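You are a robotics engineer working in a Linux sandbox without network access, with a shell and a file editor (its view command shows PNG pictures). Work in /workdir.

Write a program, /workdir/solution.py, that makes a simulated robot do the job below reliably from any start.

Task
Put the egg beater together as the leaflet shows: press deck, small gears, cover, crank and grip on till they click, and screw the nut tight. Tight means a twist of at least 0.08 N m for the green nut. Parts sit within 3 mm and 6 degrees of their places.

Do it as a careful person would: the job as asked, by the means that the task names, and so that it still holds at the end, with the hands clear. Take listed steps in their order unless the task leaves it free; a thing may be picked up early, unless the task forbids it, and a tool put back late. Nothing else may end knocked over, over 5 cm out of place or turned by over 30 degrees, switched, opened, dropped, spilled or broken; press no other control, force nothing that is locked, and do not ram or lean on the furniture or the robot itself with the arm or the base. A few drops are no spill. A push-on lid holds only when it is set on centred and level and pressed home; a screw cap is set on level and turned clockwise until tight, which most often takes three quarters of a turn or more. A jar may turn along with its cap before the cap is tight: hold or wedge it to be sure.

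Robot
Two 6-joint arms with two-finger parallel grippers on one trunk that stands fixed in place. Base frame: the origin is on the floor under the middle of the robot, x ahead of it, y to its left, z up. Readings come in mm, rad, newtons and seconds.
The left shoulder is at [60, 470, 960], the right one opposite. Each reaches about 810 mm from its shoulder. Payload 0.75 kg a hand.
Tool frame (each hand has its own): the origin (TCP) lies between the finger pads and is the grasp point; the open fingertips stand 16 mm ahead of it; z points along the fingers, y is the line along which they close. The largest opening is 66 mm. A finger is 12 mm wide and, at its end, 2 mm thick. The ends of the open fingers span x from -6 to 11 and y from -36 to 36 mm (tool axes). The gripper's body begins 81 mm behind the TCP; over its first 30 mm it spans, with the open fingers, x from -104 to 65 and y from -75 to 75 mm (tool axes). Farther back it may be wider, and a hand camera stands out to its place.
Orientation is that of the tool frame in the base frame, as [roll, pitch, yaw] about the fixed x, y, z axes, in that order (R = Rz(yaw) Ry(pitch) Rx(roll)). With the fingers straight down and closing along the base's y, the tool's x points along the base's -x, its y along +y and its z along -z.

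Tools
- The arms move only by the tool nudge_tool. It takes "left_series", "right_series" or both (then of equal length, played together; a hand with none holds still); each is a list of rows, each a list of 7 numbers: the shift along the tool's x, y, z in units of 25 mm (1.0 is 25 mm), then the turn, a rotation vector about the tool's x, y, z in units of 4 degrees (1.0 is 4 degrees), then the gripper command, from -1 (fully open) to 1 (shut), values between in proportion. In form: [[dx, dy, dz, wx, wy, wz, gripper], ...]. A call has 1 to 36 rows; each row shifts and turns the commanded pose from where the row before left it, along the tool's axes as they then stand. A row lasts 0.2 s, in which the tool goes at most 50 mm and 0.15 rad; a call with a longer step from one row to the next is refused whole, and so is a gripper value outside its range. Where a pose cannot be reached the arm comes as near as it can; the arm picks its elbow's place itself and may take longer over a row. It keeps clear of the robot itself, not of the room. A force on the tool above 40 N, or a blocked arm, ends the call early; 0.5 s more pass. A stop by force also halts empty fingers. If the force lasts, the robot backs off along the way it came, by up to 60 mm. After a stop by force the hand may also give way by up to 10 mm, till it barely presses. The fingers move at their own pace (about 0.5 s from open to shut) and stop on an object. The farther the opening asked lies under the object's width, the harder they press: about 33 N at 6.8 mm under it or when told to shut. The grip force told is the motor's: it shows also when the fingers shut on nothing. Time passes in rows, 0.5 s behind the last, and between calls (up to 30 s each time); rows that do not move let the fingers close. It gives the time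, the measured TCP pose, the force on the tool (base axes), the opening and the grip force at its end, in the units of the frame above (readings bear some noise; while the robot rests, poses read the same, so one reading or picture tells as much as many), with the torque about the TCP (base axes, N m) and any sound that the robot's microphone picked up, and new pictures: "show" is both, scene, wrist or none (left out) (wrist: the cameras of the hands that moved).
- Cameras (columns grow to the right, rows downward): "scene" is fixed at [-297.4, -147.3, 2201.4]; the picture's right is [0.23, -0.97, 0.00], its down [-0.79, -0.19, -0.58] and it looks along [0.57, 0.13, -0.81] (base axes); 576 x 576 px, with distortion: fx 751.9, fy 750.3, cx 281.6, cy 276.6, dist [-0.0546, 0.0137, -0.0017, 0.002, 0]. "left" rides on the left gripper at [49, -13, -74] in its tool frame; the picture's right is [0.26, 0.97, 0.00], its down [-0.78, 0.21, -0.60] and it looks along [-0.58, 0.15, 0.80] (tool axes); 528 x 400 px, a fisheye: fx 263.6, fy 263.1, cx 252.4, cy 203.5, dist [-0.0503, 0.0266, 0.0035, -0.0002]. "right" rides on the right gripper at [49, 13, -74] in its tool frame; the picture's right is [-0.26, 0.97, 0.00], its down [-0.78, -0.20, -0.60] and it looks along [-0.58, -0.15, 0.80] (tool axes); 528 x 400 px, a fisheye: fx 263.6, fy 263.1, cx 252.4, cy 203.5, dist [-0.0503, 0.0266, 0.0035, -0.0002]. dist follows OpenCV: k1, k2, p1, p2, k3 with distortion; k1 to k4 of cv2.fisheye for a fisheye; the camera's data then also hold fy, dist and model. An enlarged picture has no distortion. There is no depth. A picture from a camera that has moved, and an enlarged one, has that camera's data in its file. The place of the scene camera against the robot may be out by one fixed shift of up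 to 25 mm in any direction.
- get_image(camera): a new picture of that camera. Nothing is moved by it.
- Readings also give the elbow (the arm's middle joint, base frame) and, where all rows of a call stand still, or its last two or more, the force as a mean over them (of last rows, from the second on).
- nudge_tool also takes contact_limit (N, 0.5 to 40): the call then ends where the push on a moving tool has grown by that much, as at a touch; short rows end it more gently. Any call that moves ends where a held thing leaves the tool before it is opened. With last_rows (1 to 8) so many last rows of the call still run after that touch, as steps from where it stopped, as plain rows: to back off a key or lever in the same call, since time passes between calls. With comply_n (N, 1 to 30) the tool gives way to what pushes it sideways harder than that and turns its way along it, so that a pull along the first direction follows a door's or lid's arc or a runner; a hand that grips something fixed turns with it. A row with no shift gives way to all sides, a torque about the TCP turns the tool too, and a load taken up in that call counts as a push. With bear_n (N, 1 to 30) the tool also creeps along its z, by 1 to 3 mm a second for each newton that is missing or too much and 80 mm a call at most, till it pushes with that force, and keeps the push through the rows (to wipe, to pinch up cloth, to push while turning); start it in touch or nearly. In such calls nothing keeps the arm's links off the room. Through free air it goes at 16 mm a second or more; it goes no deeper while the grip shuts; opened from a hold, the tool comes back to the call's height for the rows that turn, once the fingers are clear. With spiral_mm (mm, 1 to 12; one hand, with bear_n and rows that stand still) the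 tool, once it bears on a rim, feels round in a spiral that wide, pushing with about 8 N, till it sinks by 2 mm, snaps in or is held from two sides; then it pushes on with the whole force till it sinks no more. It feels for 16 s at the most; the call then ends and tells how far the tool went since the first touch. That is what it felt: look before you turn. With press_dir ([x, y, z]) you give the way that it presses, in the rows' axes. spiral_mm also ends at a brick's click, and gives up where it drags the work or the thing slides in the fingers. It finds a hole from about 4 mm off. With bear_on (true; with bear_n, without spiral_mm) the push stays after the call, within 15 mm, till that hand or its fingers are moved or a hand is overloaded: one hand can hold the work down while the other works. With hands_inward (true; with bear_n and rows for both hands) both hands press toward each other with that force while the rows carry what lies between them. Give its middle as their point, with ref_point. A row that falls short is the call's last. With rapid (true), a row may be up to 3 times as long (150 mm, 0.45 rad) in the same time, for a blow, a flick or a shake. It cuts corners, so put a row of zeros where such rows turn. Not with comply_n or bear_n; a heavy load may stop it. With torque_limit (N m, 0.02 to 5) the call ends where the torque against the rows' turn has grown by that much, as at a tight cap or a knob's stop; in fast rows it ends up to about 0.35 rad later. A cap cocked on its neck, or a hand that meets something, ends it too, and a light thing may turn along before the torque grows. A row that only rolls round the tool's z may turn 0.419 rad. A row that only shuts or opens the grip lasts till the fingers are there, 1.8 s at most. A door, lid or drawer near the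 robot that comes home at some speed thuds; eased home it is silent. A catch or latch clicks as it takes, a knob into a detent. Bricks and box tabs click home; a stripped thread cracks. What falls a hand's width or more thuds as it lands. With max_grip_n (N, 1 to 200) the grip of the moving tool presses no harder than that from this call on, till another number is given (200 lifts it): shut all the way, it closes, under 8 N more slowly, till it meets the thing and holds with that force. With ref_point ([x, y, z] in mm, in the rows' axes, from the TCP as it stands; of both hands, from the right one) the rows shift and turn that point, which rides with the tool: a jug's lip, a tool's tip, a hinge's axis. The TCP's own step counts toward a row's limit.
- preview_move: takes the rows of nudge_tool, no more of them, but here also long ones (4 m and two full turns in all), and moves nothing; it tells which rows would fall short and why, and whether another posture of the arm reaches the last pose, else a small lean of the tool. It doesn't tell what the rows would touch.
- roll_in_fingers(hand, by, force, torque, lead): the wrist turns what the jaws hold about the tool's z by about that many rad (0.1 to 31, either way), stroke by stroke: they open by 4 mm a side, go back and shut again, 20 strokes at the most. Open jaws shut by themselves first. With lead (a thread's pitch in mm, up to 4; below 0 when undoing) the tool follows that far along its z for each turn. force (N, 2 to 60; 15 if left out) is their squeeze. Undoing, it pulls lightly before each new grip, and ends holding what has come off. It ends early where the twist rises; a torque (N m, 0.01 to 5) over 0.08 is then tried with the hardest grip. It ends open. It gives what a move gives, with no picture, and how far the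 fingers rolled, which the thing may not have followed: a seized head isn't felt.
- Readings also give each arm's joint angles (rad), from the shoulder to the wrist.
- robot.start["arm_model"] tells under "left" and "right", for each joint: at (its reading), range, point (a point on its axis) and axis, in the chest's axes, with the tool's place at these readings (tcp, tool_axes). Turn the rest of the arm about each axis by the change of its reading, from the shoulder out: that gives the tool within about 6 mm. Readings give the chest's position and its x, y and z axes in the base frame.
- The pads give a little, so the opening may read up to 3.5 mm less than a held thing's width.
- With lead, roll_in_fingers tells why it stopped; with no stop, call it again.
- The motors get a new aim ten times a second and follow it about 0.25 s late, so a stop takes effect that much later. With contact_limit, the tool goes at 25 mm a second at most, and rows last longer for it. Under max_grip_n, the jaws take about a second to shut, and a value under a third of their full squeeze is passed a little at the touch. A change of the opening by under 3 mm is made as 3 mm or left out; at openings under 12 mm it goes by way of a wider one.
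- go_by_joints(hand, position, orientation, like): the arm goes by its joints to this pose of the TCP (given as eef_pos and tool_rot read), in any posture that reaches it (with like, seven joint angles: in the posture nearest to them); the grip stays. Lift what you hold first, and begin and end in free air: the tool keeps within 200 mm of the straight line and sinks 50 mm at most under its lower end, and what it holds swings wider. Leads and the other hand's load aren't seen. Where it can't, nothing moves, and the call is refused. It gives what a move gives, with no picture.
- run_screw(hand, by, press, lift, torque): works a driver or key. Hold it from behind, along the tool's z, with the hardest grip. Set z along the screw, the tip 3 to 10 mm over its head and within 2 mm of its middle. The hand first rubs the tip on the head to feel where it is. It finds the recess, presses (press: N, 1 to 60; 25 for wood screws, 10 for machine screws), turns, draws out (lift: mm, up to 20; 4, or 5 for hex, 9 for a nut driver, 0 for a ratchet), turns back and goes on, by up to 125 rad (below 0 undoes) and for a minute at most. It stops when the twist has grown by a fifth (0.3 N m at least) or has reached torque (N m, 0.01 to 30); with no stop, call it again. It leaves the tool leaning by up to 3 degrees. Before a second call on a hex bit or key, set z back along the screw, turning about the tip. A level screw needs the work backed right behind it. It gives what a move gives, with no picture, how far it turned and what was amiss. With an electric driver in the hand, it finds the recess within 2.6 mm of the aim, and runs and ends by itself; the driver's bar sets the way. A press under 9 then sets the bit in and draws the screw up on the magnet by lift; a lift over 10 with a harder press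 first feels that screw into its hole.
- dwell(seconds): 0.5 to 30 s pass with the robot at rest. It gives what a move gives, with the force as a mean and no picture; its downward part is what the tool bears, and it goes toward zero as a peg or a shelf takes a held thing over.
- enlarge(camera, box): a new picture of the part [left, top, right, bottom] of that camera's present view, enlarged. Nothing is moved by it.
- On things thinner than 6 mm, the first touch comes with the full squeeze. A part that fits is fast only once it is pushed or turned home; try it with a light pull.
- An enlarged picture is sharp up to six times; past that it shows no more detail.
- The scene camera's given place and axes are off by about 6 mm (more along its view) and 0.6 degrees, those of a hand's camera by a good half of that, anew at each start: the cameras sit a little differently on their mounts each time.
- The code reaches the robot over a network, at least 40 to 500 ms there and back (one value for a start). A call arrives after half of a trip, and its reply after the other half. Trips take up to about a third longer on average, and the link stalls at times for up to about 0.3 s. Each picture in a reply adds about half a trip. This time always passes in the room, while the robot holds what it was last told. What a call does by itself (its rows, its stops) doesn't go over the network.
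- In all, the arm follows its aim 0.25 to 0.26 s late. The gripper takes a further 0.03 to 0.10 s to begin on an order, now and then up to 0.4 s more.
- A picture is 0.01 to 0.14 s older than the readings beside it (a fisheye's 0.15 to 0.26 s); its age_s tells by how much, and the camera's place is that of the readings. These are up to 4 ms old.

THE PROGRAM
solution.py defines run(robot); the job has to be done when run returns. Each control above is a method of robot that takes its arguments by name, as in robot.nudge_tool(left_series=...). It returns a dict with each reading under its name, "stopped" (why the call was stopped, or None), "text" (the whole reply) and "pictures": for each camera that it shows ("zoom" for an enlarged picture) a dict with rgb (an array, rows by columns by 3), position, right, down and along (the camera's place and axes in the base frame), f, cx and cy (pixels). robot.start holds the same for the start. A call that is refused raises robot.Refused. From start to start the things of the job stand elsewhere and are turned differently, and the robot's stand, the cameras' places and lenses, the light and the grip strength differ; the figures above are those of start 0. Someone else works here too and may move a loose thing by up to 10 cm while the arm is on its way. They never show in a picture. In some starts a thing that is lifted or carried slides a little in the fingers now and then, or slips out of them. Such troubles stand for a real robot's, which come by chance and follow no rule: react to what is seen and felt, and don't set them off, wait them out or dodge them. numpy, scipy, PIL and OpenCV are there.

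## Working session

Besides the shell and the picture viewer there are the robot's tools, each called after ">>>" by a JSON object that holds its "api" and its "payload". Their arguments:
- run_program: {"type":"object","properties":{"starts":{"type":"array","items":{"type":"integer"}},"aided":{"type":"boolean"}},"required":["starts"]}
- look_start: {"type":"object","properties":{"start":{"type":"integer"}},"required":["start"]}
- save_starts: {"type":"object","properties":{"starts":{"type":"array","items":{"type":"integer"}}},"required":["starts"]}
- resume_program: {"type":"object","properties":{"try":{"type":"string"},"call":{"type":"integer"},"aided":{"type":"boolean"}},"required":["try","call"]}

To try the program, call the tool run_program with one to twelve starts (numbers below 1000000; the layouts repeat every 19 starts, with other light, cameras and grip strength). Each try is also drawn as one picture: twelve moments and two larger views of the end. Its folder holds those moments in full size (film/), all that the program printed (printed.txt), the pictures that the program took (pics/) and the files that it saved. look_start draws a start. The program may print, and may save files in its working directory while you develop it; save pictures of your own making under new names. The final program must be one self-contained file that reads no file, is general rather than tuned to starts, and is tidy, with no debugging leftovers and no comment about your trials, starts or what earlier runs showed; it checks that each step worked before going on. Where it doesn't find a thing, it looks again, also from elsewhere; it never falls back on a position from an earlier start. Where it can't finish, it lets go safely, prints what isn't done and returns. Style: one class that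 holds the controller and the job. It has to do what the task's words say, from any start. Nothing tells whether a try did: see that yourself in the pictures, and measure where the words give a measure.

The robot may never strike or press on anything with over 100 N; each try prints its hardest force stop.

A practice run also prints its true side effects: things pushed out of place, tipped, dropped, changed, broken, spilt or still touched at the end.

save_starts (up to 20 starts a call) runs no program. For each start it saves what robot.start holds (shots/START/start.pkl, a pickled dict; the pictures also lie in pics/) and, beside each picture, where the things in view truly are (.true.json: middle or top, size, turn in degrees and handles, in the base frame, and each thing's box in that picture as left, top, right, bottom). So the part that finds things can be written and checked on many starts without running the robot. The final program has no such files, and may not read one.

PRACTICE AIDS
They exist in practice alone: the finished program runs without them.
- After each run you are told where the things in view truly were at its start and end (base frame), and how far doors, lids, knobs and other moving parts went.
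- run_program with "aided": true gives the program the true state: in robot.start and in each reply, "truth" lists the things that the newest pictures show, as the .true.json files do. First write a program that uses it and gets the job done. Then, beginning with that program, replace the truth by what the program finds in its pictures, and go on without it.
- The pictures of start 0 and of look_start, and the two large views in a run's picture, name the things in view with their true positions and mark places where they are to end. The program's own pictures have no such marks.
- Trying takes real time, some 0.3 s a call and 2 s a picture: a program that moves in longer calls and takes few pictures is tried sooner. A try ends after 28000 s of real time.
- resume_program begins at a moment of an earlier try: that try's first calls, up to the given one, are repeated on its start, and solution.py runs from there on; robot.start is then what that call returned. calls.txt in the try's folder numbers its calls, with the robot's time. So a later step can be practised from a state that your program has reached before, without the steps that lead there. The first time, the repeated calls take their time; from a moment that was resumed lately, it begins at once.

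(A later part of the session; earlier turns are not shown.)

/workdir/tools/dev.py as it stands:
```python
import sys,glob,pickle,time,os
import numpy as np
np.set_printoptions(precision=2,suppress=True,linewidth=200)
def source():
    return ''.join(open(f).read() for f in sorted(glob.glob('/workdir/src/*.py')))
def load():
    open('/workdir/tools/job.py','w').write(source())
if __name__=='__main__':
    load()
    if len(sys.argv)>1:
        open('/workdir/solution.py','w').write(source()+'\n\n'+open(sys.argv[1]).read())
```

```bash
cd /workdir; cat src/e_hand.py; python3 tools/dev.py; cat tools/lg.sh
```

```text
    # ---- Taking and holding ----

    def locate(self, hand, thing):
        """Fit a loose part to an enlarged picture."""
        views = [self.zoom(hand, part_points(thing), 10)]
        period = SHAPES[thing.kind].period
        spins = yaws(min(period, 0.3), max(min(period / 8, 0.03), 0.01))
        if is_lying(thing):
            spins = np.r_[yaws(0.4, 0.04), yaws(0.4, 0.04) + np.pi * UP]
        search(views, [thing], self.things, (7, 7, 0))
        search(views, [thing], self.things, (2, 2, 0.8), spins)
        tilt = (0.04 if is_lying(thing) else 0.01) * (thing.kind == "whisk")
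        found = fit(views, [([thing], middle(thing), [2, 2, 0.3, tilt, tilt, 0.05])], self.things)
        self.show("locate", views, [thing], found)
        if share(found) < PLAIN:
            raise Trouble(f"the {thing.kind} is not where it was")

    def take_up(self, hand, thing, grasp):
        """Take a part and lift it a little; False if from close by it turns out to lie otherwise."""
        arm, spec = self.arms[hand], PARTS[thing.kind]
        place, planned = self.grasp_pose(thing, grasp)
        arm.grip = 1 - (spec.width + 12) / 33
        thing.tried.append((hand, grasp))
        self.travel(hand, *self.raised(hand, place, planned, place[2] + 24)[-1], rest=2)
        self.locate(hand, thing)
        place, axes = self.grasp_pose(thing, grasp)
        if axes[:, 1] @ planned[:, 1] < 0.9:
            return False
        self.move(hand, (place + 7 * UP, axes))
        self.settle(hand, place + 3 * UP, axes, 1.0)
        self.settle(hand, place, axes, 0.6)
        width = self.set_grip(hand, 0)
        print(f"took the {thing.kind}: {width:.1f} wide")
        tcp, tool = self.pose(hand)
        arm.load, arm.hold = thing, ((thing.place - tcp) @ tool, tool.T @ thing.axes)
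        arm.hold[0][1] -= (arm.hold[0] + spec.height * arm.hold[1][:, 2])[1]
        self.check_hold(hand)
        self.move(hand, *self.raised(hand, tcp, tool, tcp[2] + 22), step=6)
        return True

    def check_hold(self, hand):
        """Make sure by the fingers' opening that the load is between them."""
        arm = self.arms[hand]
        if arm.load is not None and abs(self.opening(hand) - PARTS[arm.load.kind].width + 1) > 3.4:
            self.things = [thing for thing in self.things if thing is not arm.load]
            kind, arm.load = arm.load.kind, None
            raise Trouble(f"the {kind} is not in the {hand} hand")

    def let_go(self, hand, margin=7):
        """Open the fingers a little and draw them away."""
        self.arms[hand].load = None
        self.set_grip(hand, self.opening(hand) + 1.5 + margin)
        tcp, tool = self.pose(hand)
        self.move(hand, *self.raised(hand, tcp, tool, tcp[2] + 30), step=6)

    def carry_pose(self, hand, place, axes):
        """The tool's pose that gives its load this pose."""
        hold = self.arms[hand].hold
        return place - axes @ hold[1].T @ hold[0], axes @ hold[1].T

    def put_down(self, hand, goal):
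        """Put the load down on the worktop."""
        arm = self.arms[hand]
        place, axes = self.carry_pose(hand, goal.place, goal.axes)
        self.travel(hand, place + 20 * UP, axes)
        self.settle(hand, place + 6 * UP, axes, 1.0)
        self.sink(hand, place, axes, EASY)
        self.relax(hand)
        arm.load.place[2], arm.load.axes = goal.place[2], goal.axes
        self.let_go(hand, 14)

    def put_away(self, hand):
        """Stand the load on the handiest free spot of the worktop."""
        thing = self.arms[hand].load
        spots = self.free_spots(part(thing.kind, thing.place + 12 * UP))[:12]
        goals = [goal for spot in spots for goal in self.goals(thing, spot, SPINS[::2], 20)]
        merits = [self.ease(hand, *self.carry_pose(hand, goal.place, goal.axes), thing, 20, 16) for goal in goals]
        if max(merits, default=-np.inf) == -np.inf:
            raise Trouble(f"there is no place for the {thing.kind}")
        self.put_down(hand, goals[np.argmax(merits)])

    # ---- Setting on ----

    @staticmethod
    def spot(site, height):
        """The point at a height over the worktop on the axis of a site, which is (host, x)."""
        host, x = site
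        return host.place + host.axes @ [x, 0, height - PARTS[host.kind].seat]

    def centre(self, thing):
        """Take a whisk to stand in the middle of its hole in the deck, or the crank to be on the post."""
        places = [self.spot((*self.every("deck"), x), PARTS[thing.kind].seat) for x in (0, *SIDES)]
        thing.place = min(places, key=lambda place: np.linalg.norm(place - thing.place))

    def aligned(self, hand, site, height):
        """The tool's pose that holds its load upright over a site, with its foot at this height."""
        load = self.arms[hand].load
        axes = righting(load.axes[:, 2]) @ load.axes
        if load.kind == "deck":
            axes = turn(wrap(bearing(site[0].axes[:, 0]) - bearing(axes[:, 0]), np.pi) * UP) @ axes
        return self.carry_pose(hand, self.spot(site, height), axes)

    def watch(self, hand, spot, poses):
        """Bring a hand's camera to where it sees a spot from the side, clear of the other hand at some poses."""
        busy = cKDTree(np.concatenate([self.body(OTHER[hand], pose) for pose in poses]))
        facing = bearing(sum(axes[:, 2] for _, axes in poses))
        best = -np.inf, None
        for azimuth in self.azimuth(hand, spot) + np.arange(-40, 41, 10) * DEG:
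            for down in np.array([12, 22, 32]) * DEG:
                for distance in (150, 180, 210, 250, 300):
                    axes = leaning(70 * DEG - down, azimuth)
                    eye = spot - distance * (np.cos(down) * heading(azimuth) - np.sin(down) * UP)
                    place = eye - axes @ self.arms[hand].mount[0]
                    front = spot - 14 * heading(azimuth) + 5 * STAR
                    hidden = np.any([hidden_by(thing, front, eye) for thing in self.built], 0).mean()
                    merit = abs(np.sin(azimuth - facing)) - distance / 300 - abs(down - 22 * DEG) - hidden
                    if merit > best[0] and self.posture(hand, place, axes) is not None:
                        points = self.body(hand, (place, axes), 66)
                        if min(self.clearance(points), busy.query(points)[0].min() - 16) > 24:
                            best = merit, (place, axes)
        if best[1] is None:
            raise Trouble(f"the {hand} camera cannot be brought near")
        self.arms[hand].grip = -1.0
        self.travel(hand, *best[1])

    def sight(self, hand, thing, site, reach):
        """Fit a part at or near its site, and the beater, to close views of both cameras."""
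        arm, host = self.arms[hand], site[0]
        pin = self.spot(site, PARTS[thing.kind].gate)
        span = np.r_[part_points(thing), pin + 25 * STAR]
        views = [self.zoom(side, span, 2) for side in (hand, OTHER[hand])]
        tcp, tool = self.pose(hand)
        loose = [host] * (host.kind == "crank" or host.kind == "whisk" and arm.load is not None)
        rigid = [other for other in self.built if not among(other, loose) and other is not thing]
        period = SHAPES[thing.kind].period
        if period:
            search(views[:1], [thing], self.things, (reach, reach, 0), yaws(min(period, 0.4), min(period / 8, 0.03)),
                   views[0].axes)
        groups = [([thing], tcp + tool @ TIP if arm.load else middle(thing), [1.5, 1.5, 1.5, 0.03, 0.03, 0.03]),
                  (rigid, pin, [2, 2, 1.5, 0.005, 0.005, 0.03])]
        for within in (reach + 2, 4):
            glances = [[glance(view, things, self.things, within) for view in views] for things in ([thing], rigid)]
            triangulate(views, [[thing], rigid], glances)
            fit(views, groups, self.things, WIDTHS[:6])
            if loose:
                self.centre(host)
        if loose:
            search(views, loose, self.things, (1.2, 1.2, 0), yaws(0.5 if host.kind == "crank" else 0.1, 0.02),
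                   pivot=self.every("deck")[0].place)
            groups.append((loose, pin, [0.8, 0.8, 0.5, 0.003, 0.003, 0.03]))
        found = fit(views, groups, self.things, WIDTHS[4:])
        self.show("sight", views, [thing, *self.built], found)
        if share(found[1]) < SEEN:
            raise Trouble("the jar is not where it was")
        if share(found[0]) < PLAIN:
            raise Trouble(f"the {thing.kind} is not where it should be")
        if arm.load:
            arm.hold = (thing.place - tcp) @ tool, tool.T @ thing.axes

    def sink(self, hand, place, axes, force, gate=5.0):
        """Go straight down toward a pose till a click or a push; how far above it the hand stays.

        The push is an easy one down to the gate, a height over the pose, and full only near the end.
        """
        push, heard, trim = 0.0, len(self.sounds), np.zeros(6)
        height = self.pose(hand)[0][2]
        while len(self.sounds) == heard and height > place[2] - 8:
            now = self.joints(hand)
            depth = 0.5 if push else np.clip(height - place[2], 1.5, 4.0)
            goal = np.r_[place[:2] + trim[:2], height - depth], turn(trim[3:]) @ axes
            joints = self.line(hand, now, [goal], 99)[-1]
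            lags = self.lags(hand, joints)
            lag = np.where([0, 1, 1, 0, 0, 0], lags[1], lags.mean(0)) if push else np.where(joints < now, *lags)
            if not self.send(hand, [joints - lag - self.bend(hand, now, push)]):
                break
            before, height = height, self.pose(hand)[0][2]
            self.trace("sink", hand, place, axes, push)
            limit = force if height - place[2] < 5 else min(force, GUIDED) if height - place[2] < gate else EASY
            if push > EASY:
                trim += 0.5 * apart((place, axes), self.pose(hand))
            if before - height > 2.5:
                push = 0.0
            elif before - height < 0.5 and push >= limit:
                break
            elif before - height < 0.5 or push > EASY:
                push = min(limit, push + max(1.5, 0.3 * min(push, 10)))
        self.check_hold(hand)
        return height - place[2]

    def relax(self, hand):
        """Stop pushing."""
        now = self.joints(hand)
        self.send(hand, [now - self.lags(hand, now).mean(0)])

    def bring(self, hand, site, axes):
        """Carry the load over a site, and bring the other hand's camera to watch."""
        spec = PARTS[self.arms[hand].load.kind]
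        place, axes = self.carry_pose(hand, self.spot(site, spec.entry), axes)
        self.travel(hand, place, axes)
        self.watch(OTHER[hand], self.spot(site, spec.gate + (35 if spec.gate < 50 else -5)),
                   [(place + rise * UP, axes) for rise in range(-75, 26, 25)])

    def aim(self, hand, site):
        """Bring the load's hole right over the site's pin."""
        arm = self.arms[hand]
        spec = PARTS[arm.load.kind]
        self.sight(hand, arm.load, site, 5)
        self.move(hand, self.aligned(hand, site, max(spec.gate + 7, arm.load.place[2] - TOP - 60)))
        self.settle(hand, *self.aligned(hand, site, spec.gate + 5), 0.8, arm.hold[0])
        self.sight(hand, arm.load, site, 3)
        self.settle(hand, *self.aligned(hand, site, spec.gate + 2.5), 0.5, arm.hold[0])

    def set_on(self, hand, site):
        """Set the load on its site and press it home."""
        kind = self.arms[hand].load.kind
        spec = PARTS[kind]
        heard = len(self.sounds)
        for _ in range(5):
            self.aim(hand, site)
            left = self.sink(hand, *self.aligned(hand, site, spec.seat), FIRM if spec.clicks else 2 * EASY,
                             spec.gate - spec.seat - 6)
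            self.relax(hand)
            if any("snap" in sound for sound in self.sounds[heard:]) if spec.clicks else left < 2.5:
                return
            self.move(hand, self.aligned(hand, site, spec.gate + 7), step=5)
        raise Trouble(f"the {kind} does not go home")

    def show(self, *_):
        pass

    def trace(self, *_):
        pass
#!/bin/bash
# usage: lg.sh RUN [pattern]
for d in /workdir/runs/$1*; do echo "== $(basename $d)"; grep -E "${2:-^calib|^DONE|again|Trouble|Error|STOPPED|thud|crack}" $d/log.txt | sed 's/ clock / /; s/ calls / #/; s/^DONE //' | cut -c1-170 | tr '\n' ';'; echo; done
```

>>> {"api": "run_program", "payload": {"starts": [21,23,25,29], "aided": true}}

```text
start 21: the program ran to its end; ended at 2078 s after 1261 calls; force stops 0; side effects: none; picture: runs/023_start21/film.png
truly, at the start (base frame, mm): beating jar middle [536.0, 71.0, 946.0], turned -101.0 degrees; beater whisk middle [391.0, 284.0, 968.0], turned -85.0 degrees; beater whisk middle [398.0, 208.0, 968.0], turned -85.0 degrees; drive gear middle [454.0, -255.0, 923.0], turned 94.0 degrees; gear deck middle [529.0, 249.0, 936.0], turned -176.0 degrees; small gear middle [418.0, -85.0, 909.0], turned -161.0 degrees; small gear middle [599.0, -175.0, 909.0], turned -31.0 degrees; gear cover middle [516.0, -115.0, 916.0], turned -94.0 degrees; crank arm middle [392.0, 117.0, 913.0], turned 7.0 degrees; crank grip middle [416.0, -151.0, 910.0], turned -49.0 degrees; green nut middle [553.0, -240.0, 908.0], turned 129.0 degrees; whisk rack middle [394.0, 246.0, 914.0], turned -85.0 degrees; oven mode dial middle [319.0, 20.0, 796.0], turned to 0.0 degrees (shut 0.0, open 270.0); oven temperature dial middle [319.0, -320.0, 796.0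], turned to 0.0 degrees (shut 0.0, open 260.0)
truly, at the end (base frame, mm): beating jar middle [519.0, 58.0, 946.0], turned -133.0 degrees; beater whisk middle [499.0, 36.0, 963.0], turned -127.0 degrees; beater whisk middle [540.0, 80.0, 963.0], turned -120.0 degrees; drive gear middle [519.0, 58.0, 1021.0], turned 101.0 degrees; gear deck middle [519.0, 58.0, 1020.0], turned -133.0 degrees; small gear middle [540.0, 80.0, 1007.0], turned -178.0 degrees; small gear middle [499.0, 36.0, 1007.0], turned -62.0 degrees; gear cover middle [519.0, 58.0, 1015.0], turned -124.0 degrees; crank arm middle [510.0, 37.0, 1046.0], turned -114.0 degrees; crank grip middle [498.0, 10.0, 1056.0], turned -142.0 degrees; green nut middle [519.0, 58.0, 1053.0], turned 139.0 degrees; whisk rack middle [395.0, 246.0, 914.0], turned -86.0 degrees; oven temperature dial middle [319.0, -320.0, 796.0], turned to 0.0 degrees (shut 0.0, open 260.0); leaflet middle [592.0, 524.0, 1033.0], turned -22.0 degrees
truly, parts that move: oven mode dial turns from 0 (shut) to 270 (open) degrees: 0 at the start, 0 to 0 on the way, 0 at the end; oven temperature dial turns from 0 (shut) to 260 (open) degrees: 0 at the start, 0 to 0 on the way, 0 at the end; back left burner knob turns from 0 (shut) to 180 (open) degrees: 0 at the start, 0 to 0 on the way, 0 at the end

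start 23: the program ran to its end; ended at 1679 s after 1080 calls; force stops 0; side effects: none; picture: runs/023_start23/film.png
truly, at the start (base frame, mm): beating jar middle [464.0, 71.0, 946.0], turned -171.0 degrees; beater whisk middle [367.0, 300.0, 968.0], turned -100.0 degrees; beater whisk middle [353.0, 225.0, 968.0], turned -100.0 degrees; drive gear middle [398.0, -223.0, 923.0], turned 55.0 degrees; gear deck middle [504.0, 236.0, 936.0], turned -84.0 degrees; small gear middle [322.0, 169.0, 909.0], turned -150.0 degrees; small gear middle [507.0, -159.0, 909.0], turned 91.0 degrees; gear cover middle [410.0, -105.0, 916.0], turned 1.0 degrees; crank arm middle [338.0, 76.0, 913.0], turned 86.0 degrees; crank grip middle [312.0, -192.0, 910.0], turned 148.0 degrees; green nut middle [553.0, -204.0, 908.0], turned 81.0 degrees; whisk rack middle [360.0, 262.0, 914.0], turned -100.0 degrees; oven mode dial middle [269.0, 20.0, 796.0], turned to 0.0 degrees (shut 0.0, open 270.0); oven temperature dial middle [269.0, -320.0, 796.0], turned to 0.0 degrees (shut 0.0, open 260.0); leaflet middle [542.0, 524.0, 1033.0], turned -22.0 degrees
truly, at the end (base frame, mm): beating jar middle [452.0, 60.0, 946.0], turned 179.0 degrees; beater whisk middle [422.0, 61.0, 963.0], turned -131.0 degrees; beater whisk middle [482.0, 59.0, 963.0], turned -108.0 degrees; drive gear middle [452.0, 60.0, 1021.0], turned 60.0 degrees; gear deck middle [452.0, 60.0, 1020.0], turned 177.0 degrees; small gear middle [482.0, 59.0, 1007.0], turned 145.0 degrees; small gear middle [422.0, 61.0, 1007.0], turned 72.0 degrees; gear cover middle [452.0, 60.0, 1015.0], turned -3.0 degrees; crank arm middle [445.0, 38.0, 1046.0], turned -107.0 degrees; crank grip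 middle [437.0, 10.0, 1056.0], turned -125.0 degrees; green nut middle [452.0, 60.0, 1053.0], turned 122.0 degrees; whisk rack middle [360.0, 261.0, 914.0], turned -100.0 degrees; oven temperature dial middle [269.0, -320.0, 796.0], turned to 0.0 degrees (shut 0.0, open 260.0); leaflet middle [542.0, 524.0, 1033.0], turned -22.0 degrees
truly, parts that move: oven mode dial turns from 0 (shut) to 270 (open) degrees: 0 at the start, 0 to 0 on the way, 0 at the end; oven temperature dial turns from 0 (shut) to 260 (open) degrees: 0 at the start, 0 to 0 on the way, 0 at the end; back left burner knob turns from 0 (shut) to 180 (open) degrees: 0 at the start, 0 to 0 on the way, 0 at the end; front left burner knob turns from 0 (shut) to 180 (open) degrees: 0 at the start, 0 to 0 on the way, 0 at the end

start 25: the program ran to its end; ended at 1630 s after 1146 calls; force stops 0; side effects: none; picture: runs/023_start25/film.png
truly, at the start (base frame, mm): beating jar middle [433.0, -22.0, 946.0], turned -80.0 degrees; beater whisk middle [293.0, 206.0, 968.0], turned -101.0 degrees; beater whisk middle [279.0, 131.0, 968.0], turned -101.0 degrees; drive gear middle [312.0, -49.0, 923.0], turned 161.0 degrees; gear deck middle [418.0, 185.0, 936.0], turned 93.0 degrees; small gear middle [485.0, -215.0, 909.0], turned 35.0 degrees; small gear middle [398.0, -418.0, 909.0], turned -161.0 degrees; gear cover middle [375.0, -197.0, 916.0], turned 68.0 degrees; crank arm middle [280.0, 57.0, 913.0], turned 2.0 degrees; crank grip middle [274.0, -181.0, 910.0], turned -177.0 degrees; green nut middle [359.0, -313.0, 908.0], turned 57.0 degrees; whisk rack middle [286.0, 169.0, 914.0], turned -101.0 degrees; oven mode dial middle [219.0, -30.0, 796.0], turned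 to 0.0 degrees (shut 0.0, open 270.0); oven temperature dial middle [219.0, -370.0, 796.0], turned to 0.0 degrees (shut 0.0, open 260.0); front middle burner cap middle [675.0, -150.0, 924.0], turned -90.0 degrees; front middle burner crown middle [675.0, -150.0, 915.0], turned -90.0 degrees
truly, at the end (base frame, mm): beating jar middle [416.0, -37.0, 946.0], turned -114.0 degrees; beater whisk middle [428.0, -9.0, 963.0], turned -131.0 degrees; beater whisk middle [404.0, -64.0, 963.0], turned -150.0 degrees; drive gear middle [416.0, -37.0, 1021.0], turned 91.0 degrees; gear deck middle [416.0, -37.0, 1020.0], turned 67.0 degrees; small gear middle [404.0, -64.0, 1007.0], turned 37.0 degrees; small gear middle [428.0, -9.0, 1007.0], turned 172.0 degrees; gear cover middle [416.0, -37.0, 1015.0], turned 56.0 degrees; crank arm middle [434.0, -22.0, 1046.0], turned 40.0 degrees; crank grip middle [456.0, -3.0, 1056.0], turned 58.0 degrees; green nut middle [416.0, -37.0, 1053.0], turned 36.0 degrees; whisk rack middle [287.0, 169.0, 914.0], turned -99.0 degrees; leaflet middle [491.0, 476.0, 1033.0], turned -23.0 degrees; oven temperature dial middle [219.0, -370.0, 796.0], turned to 0.0 degrees (shut 0.0, open 260.0)
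truly, parts that move: oven mode dial turns from 0 (shut) to 270 (open) degrees: 0 at the start, 0 to 0 on the way, 0 at the end; oven temperature dial turns from 0 (shut) to 260 (open) degrees: 0 at the start, 0 to 0 on the way, 0 at the end; back left burner knob turns from 0 (shut) to 180 (open) degrees: 0 at the start, 0 to 0 on the way, 0 at the end; front left burner knob turns from 0 (shut) to 180 (open) degrees: 0 at the start, 0 to 0 on the way, 0 at the end

start 29: the program ran to its end; ended at 1570 s after 995 calls; force stops 0; side effects: none; picture: runs/023_start29/film.png
truly, at the start (base frame, mm): beating jar middle [468.0, 71.0, 946.0], turned -80.0 degrees; beater whisk middle [339.0, 292.0, 968.0], turned -79.0 degrees; beater whisk middle [353.0, 217.0, 968.0], turned -79.0 degrees; drive gear middle [438.0, -52.0, 923.0], turned 36.0 degrees; gear deck middle [490.0, 241.0, 936.0], turned -80.0 degrees; small gear middle [513.0, -82.0, 909.0], turned -128.0 degrees; small gear middle [356.0, 20.0, 909.0], turned -135.0 degrees; gear cover middle [492.0, -177.0, 916.0], turned 162.0 degrees; crank arm middle [340.0, 116.0, 913.0], turned 40.0 degrees; crank grip middle [374.0, -184.0, 910.0], turned -167.0 degrees; green nut middle [377.0, -307.0, 908.0], turned -141.0 degrees; whisk rack middle [346.0, 255.0, 914.0], turned -79.0 degrees; oven mode dial middle [269.0, 20.0, 796.0], turned to 0.0 degrees (shut 0.0, open 270.0); oven temperature dial middle [269.0, -320.0, 796.0], turned to 0.0 degrees (shut 0.0, open 260.0); leaflet middle [542.0, 524.0, 1033.0], turned -22.0 degrees
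truly, at the end (base frame, mm): beating jar middle [440.0, 46.0, 946.0], turned -101.0 degrees; beater whisk middle [435.0, 17.0, 963.0], turned -121.0 degrees; beater whisk middle [446.0, 76.0, 963.0], turned -105.0 degrees; drive gear middle [440.0, 46.0, 1021.0], turned 7.0 degrees; gear deck middle [440.0, 46.0, 1020.0], turned -100.0 degrees; small gear middle [435.0, 17.0, 1007.0], turned -133.0 degrees; small gear middle [446.0, 76.0, 1007.0], turned -172.0 degrees; gear cover middle [440.0, 46.0, 1015.0], turned 140.0 degrees; crank arm middle [431.0, 25.0, 1046.0], turned -114.0 degrees; crank grip middle [419.0, -2.0, 1056.0], turned -137.0 degrees; green nut middle [440.0, 46.0, 1053.0], turned -177.0 degrees; whisk rack middle [346.0, 256.0, 914.0], turned -80.0 degrees; oven temperature dial middle [269.0, -320.0, 796.0], turned to 0.0 degrees (shut 0.0, open 260.0); leaflet middle [542.0, 524.0, 1033.0], turned -22.0 degrees
truly, parts that move: oven mode dial turns from 0 (shut) to 270 (open) degrees: 0 at the start, 0 to 0 on the way, 0 at the end; oven temperature dial turns from 0 (shut) to 260 (open) degrees: 0 at the start, 0 to 0 on the way, 0 at the end; back left burner knob turns from 0 (shut) to 180 (open) degrees: 0 at the start, 0 to 0 on the way, 0 at the end; front left burner knob turns from 0 (shut) to 180 (open) degrees: 0 at the start, 0 to 0 on the way, 0 at the end
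```

```bash
cd /workdir; tools/lg.sh 023 '^calib|^DONE|again|Trouble|Error|STOPPED|thud|crack|Given|While|together'
```

```text
== 023_start21
calibrated: shared 1072 all 4148 median 0.41;whisk 171.4 #97;whisk 231.9 #143;deck 294.1 #188;drive 376.8 #241;gear 440.4 #281;the gear does not go home; looking again;the gear does not go home; looking again;gear 847.0 #556;cover 925.0 #610;crank 998.1 #659;grip 1076.0 #705;nut 1179.8 #766;The egg beater is together and its nut is tight.;
== 023_start23
calibrated: shared 1077 all 4533 median 0.41;whisk 149.6 #91;whisk 209.0 #141;deck 267.1 #188;drive 351.4 #252;gear 442.6 #305;gear 521.4 #365;cover 597.5 #424;crank 735.8 #497;grip 813.8 #546;nut 877.6 #592;The egg beater is together and its nut is tight.;
== 023_start25
calibrated: shared 836 all 4197 median 0.51;whisk 138.6 #88;whisk 189.5 #131;deck 242.2 #179;drive 333.7 #267;gear 393.6 #310;gear 454.8 #354;cover 522.0 #412;crank 593.8 #468;grip 702.7 #537;nut 763.1 #580;The egg beater is together and its nut is tight.;
== 023_start29
calibrated: shared 1048 all 4573 median 0.42;whisk 152.9 #93;whisk 205.2 #138;deck 260.4 #183;drive 326.3 #234;gear 395.6 #273;gear 459.7 #319;cover 528.8 #368;crank 601.2 #419;grip 670.1 #461;nut 739.3 #502;The egg beater is together and its nut is tight.;
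```

```bash
cd /workdir; for d in runs/023*; do echo == $d; grep STROKE $d/log.txt | cut -c8-140; done
```

```text
== runs/023_start21
[775] t 1197 height 4.47 at 525.5 71.2 TRUE went 0 total 0 z 1051 jar 535 72 yaw -102 tilt 0 crank -89
[796] t 1231 height 4.21 at 524.5 70.5 TRUE went 115 total 115 z 1050 jar 534 71 yaw -103 tilt 0 crank -91
[816] t 1264 height 3.91 at 525.2 70.3 TRUE went 111 total 226 z 1050 jar 535 71 yaw -104 tilt 0 crank -92
[835] t 1297 height 3.56 at 525.3 70.9 TRUE went 116 total 342 z 1050 jar 535 71 yaw -104 tilt 0 crank -92
[859] t 1335 height 3.57 at 526.1 70.6 TRUE went 123 total 465 z 1050 jar 535 70 yaw -105 tilt 0 crank -99
[878] t 1366 height 3.15 at 525.2 70.3 TRUE went 116 total 581 z 1049 jar 534 70 yaw -105 tilt 0 crank -97
[902] t 1404 height 2.43 at 522.4 69.3 TRUE went 120 total 701 z 1049 jar 532 70 yaw -104 tilt 0 crank -98
[924] t 1439 height 2.44 at 521.6 68.4 TRUE went 120 total 821 z 1049 jar 531 69 yaw -104 tilt 0 crank -97
[943] t 1471 height 2.63 at 523.2 62.6 TRUE went 108 total 929 z 1048 jar 529 60 yaw -112 tilt 0 crank -108
[963] t 1505 height 2.13 at 517.8 59.6 TRUE went 120 total 1049 z 1048 jar 526 59 yaw -114 tilt 0 crank -101
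[983] t 1538 height 2.34 at 512.4 53.7 TRUE went 84 total 1133 z 1048 jar 519 52 yaw -123 tilt 0 crank -103
[1002] t 1571 height 1.52 at 508.9 52.2 TRUE went 122 total 1255 z 1047 jar 517 52 yaw -125 tilt 0 crank -101
[1023] t 1605 height 1.06 at 507.0 51.5 TRUE went 119 total 1374 z 1047 jar 516 51 yaw -127 tilt 0 crank -102
[1058] t 1672 height 1.25 at 509.0 50.8 TRUE went 122 total 1496 z 1047 jar 516 50 yaw -126 tilt 0 crank -101
[1097] t 1745 height 0.88 at 508.8 52.5 TRUE went 120 total 1616 z 1046 jar 516 51 yaw -125 tilt 0 crank -100
[1129] t 1813 height 0.09 at 506.8 52.7 TRUE went 120 total 1736 z 1046 jar 516 53 yaw -125 tilt 0 crank -100
[1164] t 1883 height -0.27 at 506.1 53.4 TRUE went 121 total 1857 z 1046 jar 515 53 yaw -125 tilt 0 crank -100
[1196] t 1949 height -0.52 at 507.1 53.5 TRUE went 118 total 1975 z 1045 jar 515 53 yaw -125 tilt 0 crank -100
[1228] t 2017 height -0.89 at 506.9 53.3 TRUE went 120 total 2095 z 1045 jar 516 53 yaw -125 tilt 0 crank -100
== runs/023_start23
[603] t 901 height 4.72 at 462.2 71.1 TRUE went 0 total 0 z 1051 jar 464 72 yaw -171 tilt 0 crank -91
[625] t 932 height 4.80 at 461.9 71.0 TRUE went 115 total 115 z 1051 jar 463 72 yaw -172 tilt 0 crank -92
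[649] t 965 height 4.50 at 462.4 71.0 TRUE went 120 total 235 z 1050 jar 463 72 yaw -172 tilt 0 crank -92
[668] t 994 height 4.15 at 463.1 70.7 TRUE went 117 total 352 z 1050 jar 464 71 yaw -173 tilt 0 crank -93
[689] t 1026 height 3.81 at 462.8 70.6 TRUE went 120 total 472 z 1050 jar 464 72 yaw -172 tilt 0 crank -93
[712] t 1058 height 3.48 at 462.7 70.4 TRUE went 120 total 592 z 1049 jar 464 71 yaw -172 tilt 0 crank -92
[730] t 1087 height 3.14 at 463.0 70.4 TRUE went 120 total 712 z 1049 jar 464 71 yaw -172 tilt 0 crank -93
[749] t 1115 height 2.81 at 462.7 69.6 TRUE went 119 total 831 z 1049 jar 464 71 yaw -172 tilt 0 crank -93
[768] t 1145 height 2.41 at 462.5 69.4 TRUE went 119 total 950 z 1048 jar 463 70 yaw -173 tilt 0 crank -93
[789] t 1177 height 2.38 at 462.9 69.2 TRUE went 120 total 1070 z 1048 jar 463 70 yaw -173 tilt 0 crank -93
[812] t 1210 height 1.69 at 462.1 68.6 TRUE went 119 total 1189 z 1048 jar 463 70 yaw -173 tilt 0 crank -93
[833] t 1240 height 1.36 at 462.7 67.7 TRUE went 119 total 1308 z 1047 jar 464 68 yaw -174 tilt 0 crank -92
[852] t 1270 height 1.37 at 463.3 66.7 TRUE went 120 total 1428 z 1047 jar 464 67 yaw -174 tilt 0 crank -92
[872] t 1300 height 1.00 at 462.7 66.4 TRUE went 120 total 1548 z 1047 jar 463 67 yaw -174 tilt 0 crank -92
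[907] t 1366 height 0.63 at 461.8 64.4 TRUE went 121 total 1669 z 1046 jar 462 65 yaw -174 tilt 0 crank -92
[945] t 1432 height 0.56 at 460.6 64.0 TRUE went 120 total 1789 z 1046 jar 461 64 yaw -174 tilt 0 crank -92
[981] t 1493 height 0.44 at 460.1 63.4 TRUE went 121 total 1910 z 1046 jar 460 64 yaw -174 tilt 0 crank -92
[1013] t 1551 height 0.26 at 459.1 63.2 TRUE went 120 total 2030 z 1045 jar 459 63 yaw -174 tilt 0 crank -92
[1045] t 1613 height -0.35 at 457.3 63.2 TRUE went 119 total 2149 z 1045 jar 457 63 yaw -174 tilt 0 crank -92
== runs/023_start25
[589] t 782 height 4.48 at 429.5 -28.5 TRUE went 0 total 0 z 1051 jar 431 -23 yaw -81 tilt 0 crank 92
[611] t 812 height 4.21 at 429.4 -29.2 TRUE went 122 total 122 z 1050 jar 430 -23 yaw -81 tilt 0 crank 93
[635] t 844 height 4.18 at 429.3 -29.2 TRUE went 120 total 242 z 1050 jar 430 -23 yaw -81 tilt 0 crank 92
[657] t 873 height 3.84 at 429.2 -29.2 TRUE went 119 total 361 z 1050 jar 431 -24 yaw -81 tilt 0 crank 92
[677] t 900 height 3.36 at 429.6 -30.8 TRUE went 119 total 480 z 1049 jar 431 -25 yaw -82 tilt 0 crank 91
[696] t 928 height 3.14 at 429.1 -29.4 TRUE went 120 total 600 z 1049 jar 431 -24 yaw -82 tilt 0 crank 91
[720] t 959 height 2.56 at 429.6 -30.2 TRUE went 119 total 719 z 1049 jar 431 -24 yaw -82 tilt 0 crank 91
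[740] t 989 height 1.93 at 430.3 -31.0 TRUE went 119 total 838 z 1048 jar 431 -24 yaw -82 tilt 0 crank 91
[759] t 1016 height 2.16 at 429.9 -29.7 TRUE went 119 total 957 z 1048 jar 432 -24 yaw -83 tilt 0 crank 90
[779] t 1044 height 1.84 at 430.3 -29.9 TRUE went 120 total 1077 z 1048 jar 432 -24 yaw -83 tilt 0 crank 90
[800] t 1072 height 1.90 at 431.0 -28.6 TRUE went 117 total 1194 z 1047 jar 432 -23 yaw -84 tilt 0 crank 89
[826] t 1106 height 1.82 at 431.5 -29.0 TRUE went 121 total 1315 z 1047 jar 433 -24 yaw -84 tilt 0 crank 89
[847] t 1135 height 1.35 at 431.3 -29.5 TRUE went 120 total 1435 z 1047 jar 433 -25 yaw -84 tilt 0 crank 89
[870] t 1166 height 0.97 at 431.8 -30.9 TRUE went 119 total 1554 z 1046 jar 433 -26 yaw -85 tilt 0 crank 88
[903] t 1223 height 1.20 at 431.6 -31.8 TRUE went 121 total 1675 z 1046 jar 433 -27 yaw -85 tilt 0 crank 88
[936] t 1283 height 1.03 at 430.6 -33.8 TRUE went 121 total 1796 z 1046 jar 433 -30 yaw -87 tilt 0 crank 86
[975] t 1346 height 0.78 at 429.7 -34.8 TRUE went 120 total 1916 z 1045 jar 432 -31 yaw -87 tilt 0 crank 86
[1009] t 1404 height 0.51 at 428.7 -35.4 TRUE went 121 total 2037 z 1045 jar 431 -32 yaw -87 tilt 0 crank 86
[1048] t 1464 height 0.19 at 427.6 -35.3 TRUE went 118 total 2155 z 1045 jar 430 -31 yaw -88 tilt 0 crank 85
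[1084] t 1521 height -0.58 at 420.2 -37.9 TRUE went 4 total 2159 z 1045 jar 422 -34 yaw -102 tilt 0 crank 66
[1116] t 1578 height -1.40 at 415.9 -39.4 TRUE went 1 total 2160 z 1045 jar 417 -35 yaw -109 tilt 0 crank 54
== runs/023_start29
[513] t 768 height 5.18 at 460.2 69.6 TRUE went 0 total 0 z 1051 jar 468 70 yaw -80 tilt 0 crank -80
[539] t 804 height 4.86 at 459.4 68.8 TRUE went 115 total 115 z 1050 jar 467 70 yaw -81 tilt 0 crank -81
[558] t 833 height 4.51 at 460.2 68.9 TRUE went 118 total 233 z 1050 jar 468 70 yaw -82 tilt 0 crank -81
[577] t 862 height 4.22 at 462.2 69.2 TRUE went 118 total 351 z 1050 jar 470 70 yaw -83 tilt 0 crank -83
[600] t 895 height 3.86 at 462.2 68.7 TRUE went 118 total 469 z 1049 jar 470 69 yaw -83 tilt 0 crank -83
[621] t 926 height 3.43 at 461.8 68.2 TRUE went 119 total 588 z 1049 jar 469 69 yaw -83 tilt 0 crank -83
[641] t 956 height 2.99 at 461.4 68.8 TRUE went 118 total 706 z 1049 jar 469 69 yaw -83 tilt 0 crank -83
[659] t 984 height 2.58 at 460.6 69.0 TRUE went 121 total 827 z 1048 jar 468 70 yaw -82 tilt 0 crank -84
[678] t 1014 height 2.18 at 459.4 69.6 TRUE went 121 total 948 z 1048 jar 467 70 yaw -81 tilt 0 crank -86
[698] t 1043 height 1.78 at 457.8 67.7 TRUE went 123 total 1071 z 1048 jar 466 68 yaw -79 tilt 0 crank -84
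[719] t 1073 height 1.42 at 457.0 65.3 TRUE went 121 total 1192 z 1047 jar 465 66 yaw -78 tilt 0 crank -84
[740] t 1104 height 1.07 at 455.3 64.3 TRUE went 121 total 1313 z 1047 jar 463 65 yaw -78 tilt 0 crank -85
[774] t 1166 height 0.42 at 452.4 63.7 TRUE went 123 total 1436 z 1047 jar 461 65 yaw -76 tilt 0 crank -85
[808] t 1230 height 0.50 at 450.5 60.6 TRUE went 116 total 1552 z 1046 jar 459 61 yaw -80 tilt 0 crank -89
[840] t 1290 height 0.18 at 449.4 61.4 TRUE went 120 total 1672 z 1046 jar 458 62 yaw -80 tilt 0 crank -89
[873] t 1352 height -0.52 at 444.6 57.1 TRUE went 115 total 1787 z 1046 jar 453 58 yaw -86 tilt 0 crank -95
[906] t 1409 height -0.48 at 443.0 55.7 TRUE went 121 total 1908 z 1045 jar 451 56 yaw -86 tilt 0 crank -95
[938] t 1466 height -0.83 at 442.4 53.6 TRUE went 120 total 2028 z 1045 jar 451 54 yaw -86 tilt 0 crank -95
[970] t 1525 height -0.89 at 435.9 48.0 TRUE went 114 total 2142 z 1045 jar 444 49 yaw -93 tilt 0 crank -103
```

```bash
cd /workdir; cat > tools/tw.py <<'E'
import sys,glob,re,numpy as np
for d in sorted(glob.glob(f'/workdir/runs/{sys.argv[1]}*')):
    print('==',d); S=[]
    for l in open(d+'/log.txt'):
        if l.startswith('STROKE'): S.append([l.split('TRUE')[-1].strip(),[],[]])
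        m=re.match(r'\s+tw\d+ w (\S+) Tz (\S+) F (\S+) (\S+) (\S+) miss (.*) trim',l)
        if m: S[-1][1].append(float(m[2])); S[-1][2].append([float(x) for x in m[6].replace('|','').split()])
    n=max(len(s[1]) for s in S); A=np.array([s[1]+[np.nan]*(n-len(s[1])) for s in S]); med=np.nanmedian(A[:-2],0)
    print('median',' '.join('%5.2f'%x for x in med))
    for k,s in enumerate(S):
        nxt=S[k+1][0] if k+1<len(S) else ''
        print('%2d    '%k,' '.join('%5.0f'%(100*x) for x in A[k]-med),'|',re.sub(r'total \d+ z \d+ | tilt.*','',nxt))
E
python3 tools/tw.py 023
```

```text
== /workdir/runs/023_start21
median  0.10  0.16  0.15  0.15  0.15  0.11  0.05  0.12  0.14  0.17  0.18  0.18  0.21
 0         2     2    -1    -5    -5    -1    -3     0     0     0    -2     3     0 | went 115 jar 534 71 yaw -103
 1        -1    -2    -2    -3    -6     2    -4     1     4     3    -1     8     5 | went 111 jar 535 71 yaw -104
 2       -11    -3     1     1     0    -1     3     2     0     4     1     3     3 | went 116 jar 535 71 yaw -104
 3         8    -1    -2    -1     3     1    -3     1     2     4     6     0    -5 | went 123 jar 535 70 yaw -105
 4       -27    -2     2     1     1     3    -1     0     0     2    -1    -1     0 | went 116 jar 534 70 yaw -105
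 5        -8     0    -1    -2    -3    -2    -3     0    -1     3    -1     2     2 | went 120 jar 532 70 yaw -104
 6         6     0    -2     0     3     3     1     3     3     0     0    -2     0 | went 120 jar 531 69 yaw -104
 7         9     1     3    -2     1     1     1    -9     4     6     5     3     4 | went 108 jar 529 60 yaw -112
 8        -2     1     4     1     0     3     5    -3     1    -3     0     3     2 | went 120 jar 526 59 yaw -114
 9         6    -4    -2    -1     2    -5    -3    -6    -2     0     1     1    -1 | went 84 jar 519 52 yaw -123
10         8    -2     3    -3    -3    -1     2     2     2    -1     4     1     0 | went 122 jar 517 52 yaw -125
11        -5     3     0     0    -4     0    -1    -2     1    -4    -3    -2    -9 | went 119 jar 516 51 yaw -127
12        -6    -5     8     0     2     0     0   -13    -6    -7    -4    -1    -4 | went 122 jar 516 50 yaw -126
13         4     0     0     2    -2     2     0    -2    -2    -5     0    -2    -2 | went 120 jar 516 51 yaw -125
14         0     0     3     2     1    -1     1    -4     0    -5     0    -3    -1 | went 120 jar 516 53 yaw -125
15         1    -3     0     2    -2     0     3     0    -1     0    -2    -3    -3 | went 121 jar 515 53 yaw -125
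16        -7     1    -1     0     0     2     0    -5     0    -1     1    -5    -4 | went 118 jar 515 53 yaw -125
17       -27     2     3     2     1     1    -3    -1     0    -4    -6    -5    -5 | went 120 jar 516 53 yaw -125
18        10    -3    -2     0    -2     5    12    27    28     8    47    65   nan | 
== /workdir/runs/023_start23
median  0.12  0.14  0.14  0.11  0.10  0.07  0.00  0.08  0.13  0.14  0.17  0.18  0.18
 0        -2     4     1     3    -1     1     0     1     2    -1     2     0     0 | went 115 jar 463 72 yaw -172
 1       -11    -2    -4     1    -1    -2    -1    -2     0     0    -1    -1    -2 | went 120 jar 463 72 yaw -172
 2         4    -1     6    -3     2    -1     1     1     1     6     1     2    -1 | went 117 jar 464 71 yaw -173
 3       -12    -2     2     1     3    -1     2     2     0     2     1    -1     0 | went 120 jar 464 72 yaw -172
 4        -8     1    -2     1    -1     0    -3     4    -3    -1     1    -1     0 | went 120 jar 464 71 yaw -172
 5         5     0     0     7    -2    -4    -1    -3     1     0     0     1    -1 | went 120 jar 464 71 yaw -172
 6        -4     0     1    -2     0    -2     0    -3    -5     4     1    -1    -1 | went 119 jar 464 71 yaw -172
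 7         3    -1    -2     2    -2     0     1     0     1     6    -1     4     0 | went 119 jar 463 70 yaw -173
 8         2    -1    -6     0     3     2     3     1     1     1     0     1     2 | went 120 jar 463 70 yaw -173
 9         0    -3    -1    -2    -2    -1    -1    -4    -3     3    -2    -4    -1 | went 119 jar 463 70 yaw -173
10         4    -2    -1     0     0     0    -1    -3     0     0    -3    -5     0 | went 119 jar 464 68 yaw -174
11         4     4     2     0    -1     2     0     0    -4     0     1     4     0 | went 120 jar 464 67 yaw -174
12       -12    -1     1    -2     1     0     6     0    -4    -3    -2     3    -1 | went 120 jar 463 67 yaw -174
13         2     0     3     0     1     0    -0     0    -2    -1    -1    -5     0 | went 121 jar 462 65 yaw -174
14        -1     0    -2     2     0    -1     1    -4     0    -1    -5     2    -4 | went 120 jar 461 64 yaw -174
15         1     2    -2     2     1     2    -1    -4    -4    -1    -2    -3     1 | went 121 jar 460 64 yaw -174
16        -9     2     4    -1    -2     1     2    -6    -4    -2     1     1    -4 | went 120 jar 459 63 yaw -174
17        -7     3     1     0     1    -1     0    -3    -1     0     0    -4     5 | went 119 jar 457 63 yaw -174
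18         1     8    14    37    22    16    44     6     5    34    40    24    36 | 
== /workdir/runs/023_start25
median  0.13  0.15  0.11  0.11  0.10  0.07  0.03  0.06  0.09  0.11  0.12  0.13  0.15
 0       -17     0     4    -2     1    -1    -4     1    -2     4     3     2    -2 | went 122 jar 430 -23 yaw -81
 1         3     0     0    -3     0     2     0    -1    -3     1     0    -2    -2 | went 120 jar 430 -23 yaw -81
 2       -15     0    -1     2     0     2    -5     0     3    -2    -1    -3    -1 | went 119 jar 431 -24 yaw -81
 3         0     1    -3     0    -1    -3     0    -3    -5    -3    -2    -1    -2 | went 119 jar 431 -25 yaw -82
 4         3     3    -1    -3    -3     3     2    -1    -2     0    -1     0     0 | went 120 jar 431 -24 yaw -82
 5         1     2     0     0    -1     0     1    -2     1    -4     0    -2     2 | went 119 jar 431 -24 yaw -82
 6         2     1     3    -1    -2     2     0     1    -3     0    -2     2    -3 | went 119 jar 431 -24 yaw -82
 7         7    -2     0     3    -4    -1     1     1     1    -1     2    -1     1 | went 119 jar 432 -24 yaw -83
 8        -5     3     0    -1    -3    -2     1     0     1    -2    -2    -4     4 | went 120 jar 432 -24 yaw -83
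 9        -1    -4    -1     2     1     1    -2     3    -2     1     2     5     0 | went 117 jar 432 -23 yaw -84
10         0    -2     6     1     0    -3     1    -3     1    -2     1     1    -1 | went 121 jar 433 -24 yaw -84
11        -2     1     0     0     0     1     2    -4     0     0     1     3     2 | went 120 jar 433 -25 yaw -84
12        -2    -1     1     2     0     2    -4     1    -2     0     0     0     0 | went 119 jar 433 -26 yaw -85
13         0     2     3    -2     1     0    -3    -1    -1     1    -1    -1     2 | went 121 jar 433 -27 yaw -85
14         1     0     2     1     0    -2     2     3     1     1     4     3     1 | went 121 jar 433 -30 yaw -87
15        -3     0     0    -2     1     1    -1     3    -4     0     0     2    -3 | went 120 jar 432 -31 yaw -87
16         3     2     3    -3    -1    -2     1    -3     0     0     1    -4    -3 | went 121 jar 431 -32 yaw -87
17       -26     0     0    -1    -2     0    -2     1     2     3     6     8     8 | went 118 jar 430 -31 yaw -88
18         1    47    29    13    39    43    28    14    48    41    24     4    15 | went 4 jar 422 -34 yaw -102
19       -12    18    41    28    17    31    47    38    26    44    32    26     7 | went 1 jar 417 -35 yaw -109
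20       -10    26    16    43    28    15    37    42    32    45   nan   nan   nan | 
== /workdir/runs/023_start29
median  0.09  0.15  0.14  0.14  0.11  0.08  0.03  0.07  0.10  0.13  0.15  0.16  0.16
 0         2     0     0    -3     1     1    -1     0     0     0    -5     0    -1 | went 115 jar 467 70 yaw -81
 1        -3    -2     0     1    -9    -1     2    -1     0     0     0    -1     1 | went 118 jar 468 70 yaw -82
 2         6    -1     2     1     2     2    -2    -1    -1     4     3     3     6 | went 118 jar 470 70 yaw -83
 3         8     3     1    -3     0    -1    -3     2    -1    -1     0    -4     2 | went 118 jar 470 69 yaw -83
 4         8    -1     1    -3    -1     0     1     3     0    -3     0     0     0 | went 119 jar 469 69 yaw -83
 5       -14     0     6    -3    -2    -3     5     1     0     4     6    -4     0 | went 118 jar 469 69 yaw -83
 6         6     1    -3    -3    -7     0     2     1    -2    -1     1     2    -5 | went 121 jar 468 70 yaw -82
 7         9    -1    -2     0     0    -1     1     2    -1     0     0    -3    -6 | went 121 jar 467 70 yaw -81
 8         0    -4     0     1    -2    -4     0    -2    -1     2     1    -1     0 | went 123 jar 466 68 yaw -79
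 9       -22    -2    -1     0     2     0    -3    -1     0     0    -3    -2     3 | went 121 jar 465 66 yaw -78
10       -13     0    -2     1     0     1     5    -4    -1    -4    -5    -2    -5 | went 121 jar 463 65 yaw -78
11        -8     5     2     1     3    -2    -2     1     2     2    -1    -1    -2 | went 123 jar 461 65 yaw -76
12       -12     3     0     0    -1     2     2    -3     0     1     3     0     4 | went 116 jar 459 61 yaw -80
13       -28     0     0     2    -1     0    -1     2     5     1     0     3    -6 | went 120 jar 458 62 yaw -80
14         2    -2     5     2     1    -2    -1    -7     1     3     2     2     7 | went 115 jar 453 58 yaw -86
15         5     0    -2     1     1     3     0    -2     1    -2    -2     1    -1 | went 121 jar 451 56 yaw -86
16       -17    -1     4     0     2     1     6     0     1     0     1     2     1 | went 120 jar 451 54 yaw -86
17        -7     1     4     8     0     1     1    -5    -3    -4     2     0     2 | went 114 jar 444 49 yaw -93
18       -18    14    38    39    24    43    55   nan   nan   nan   nan   nan   nan | 
```

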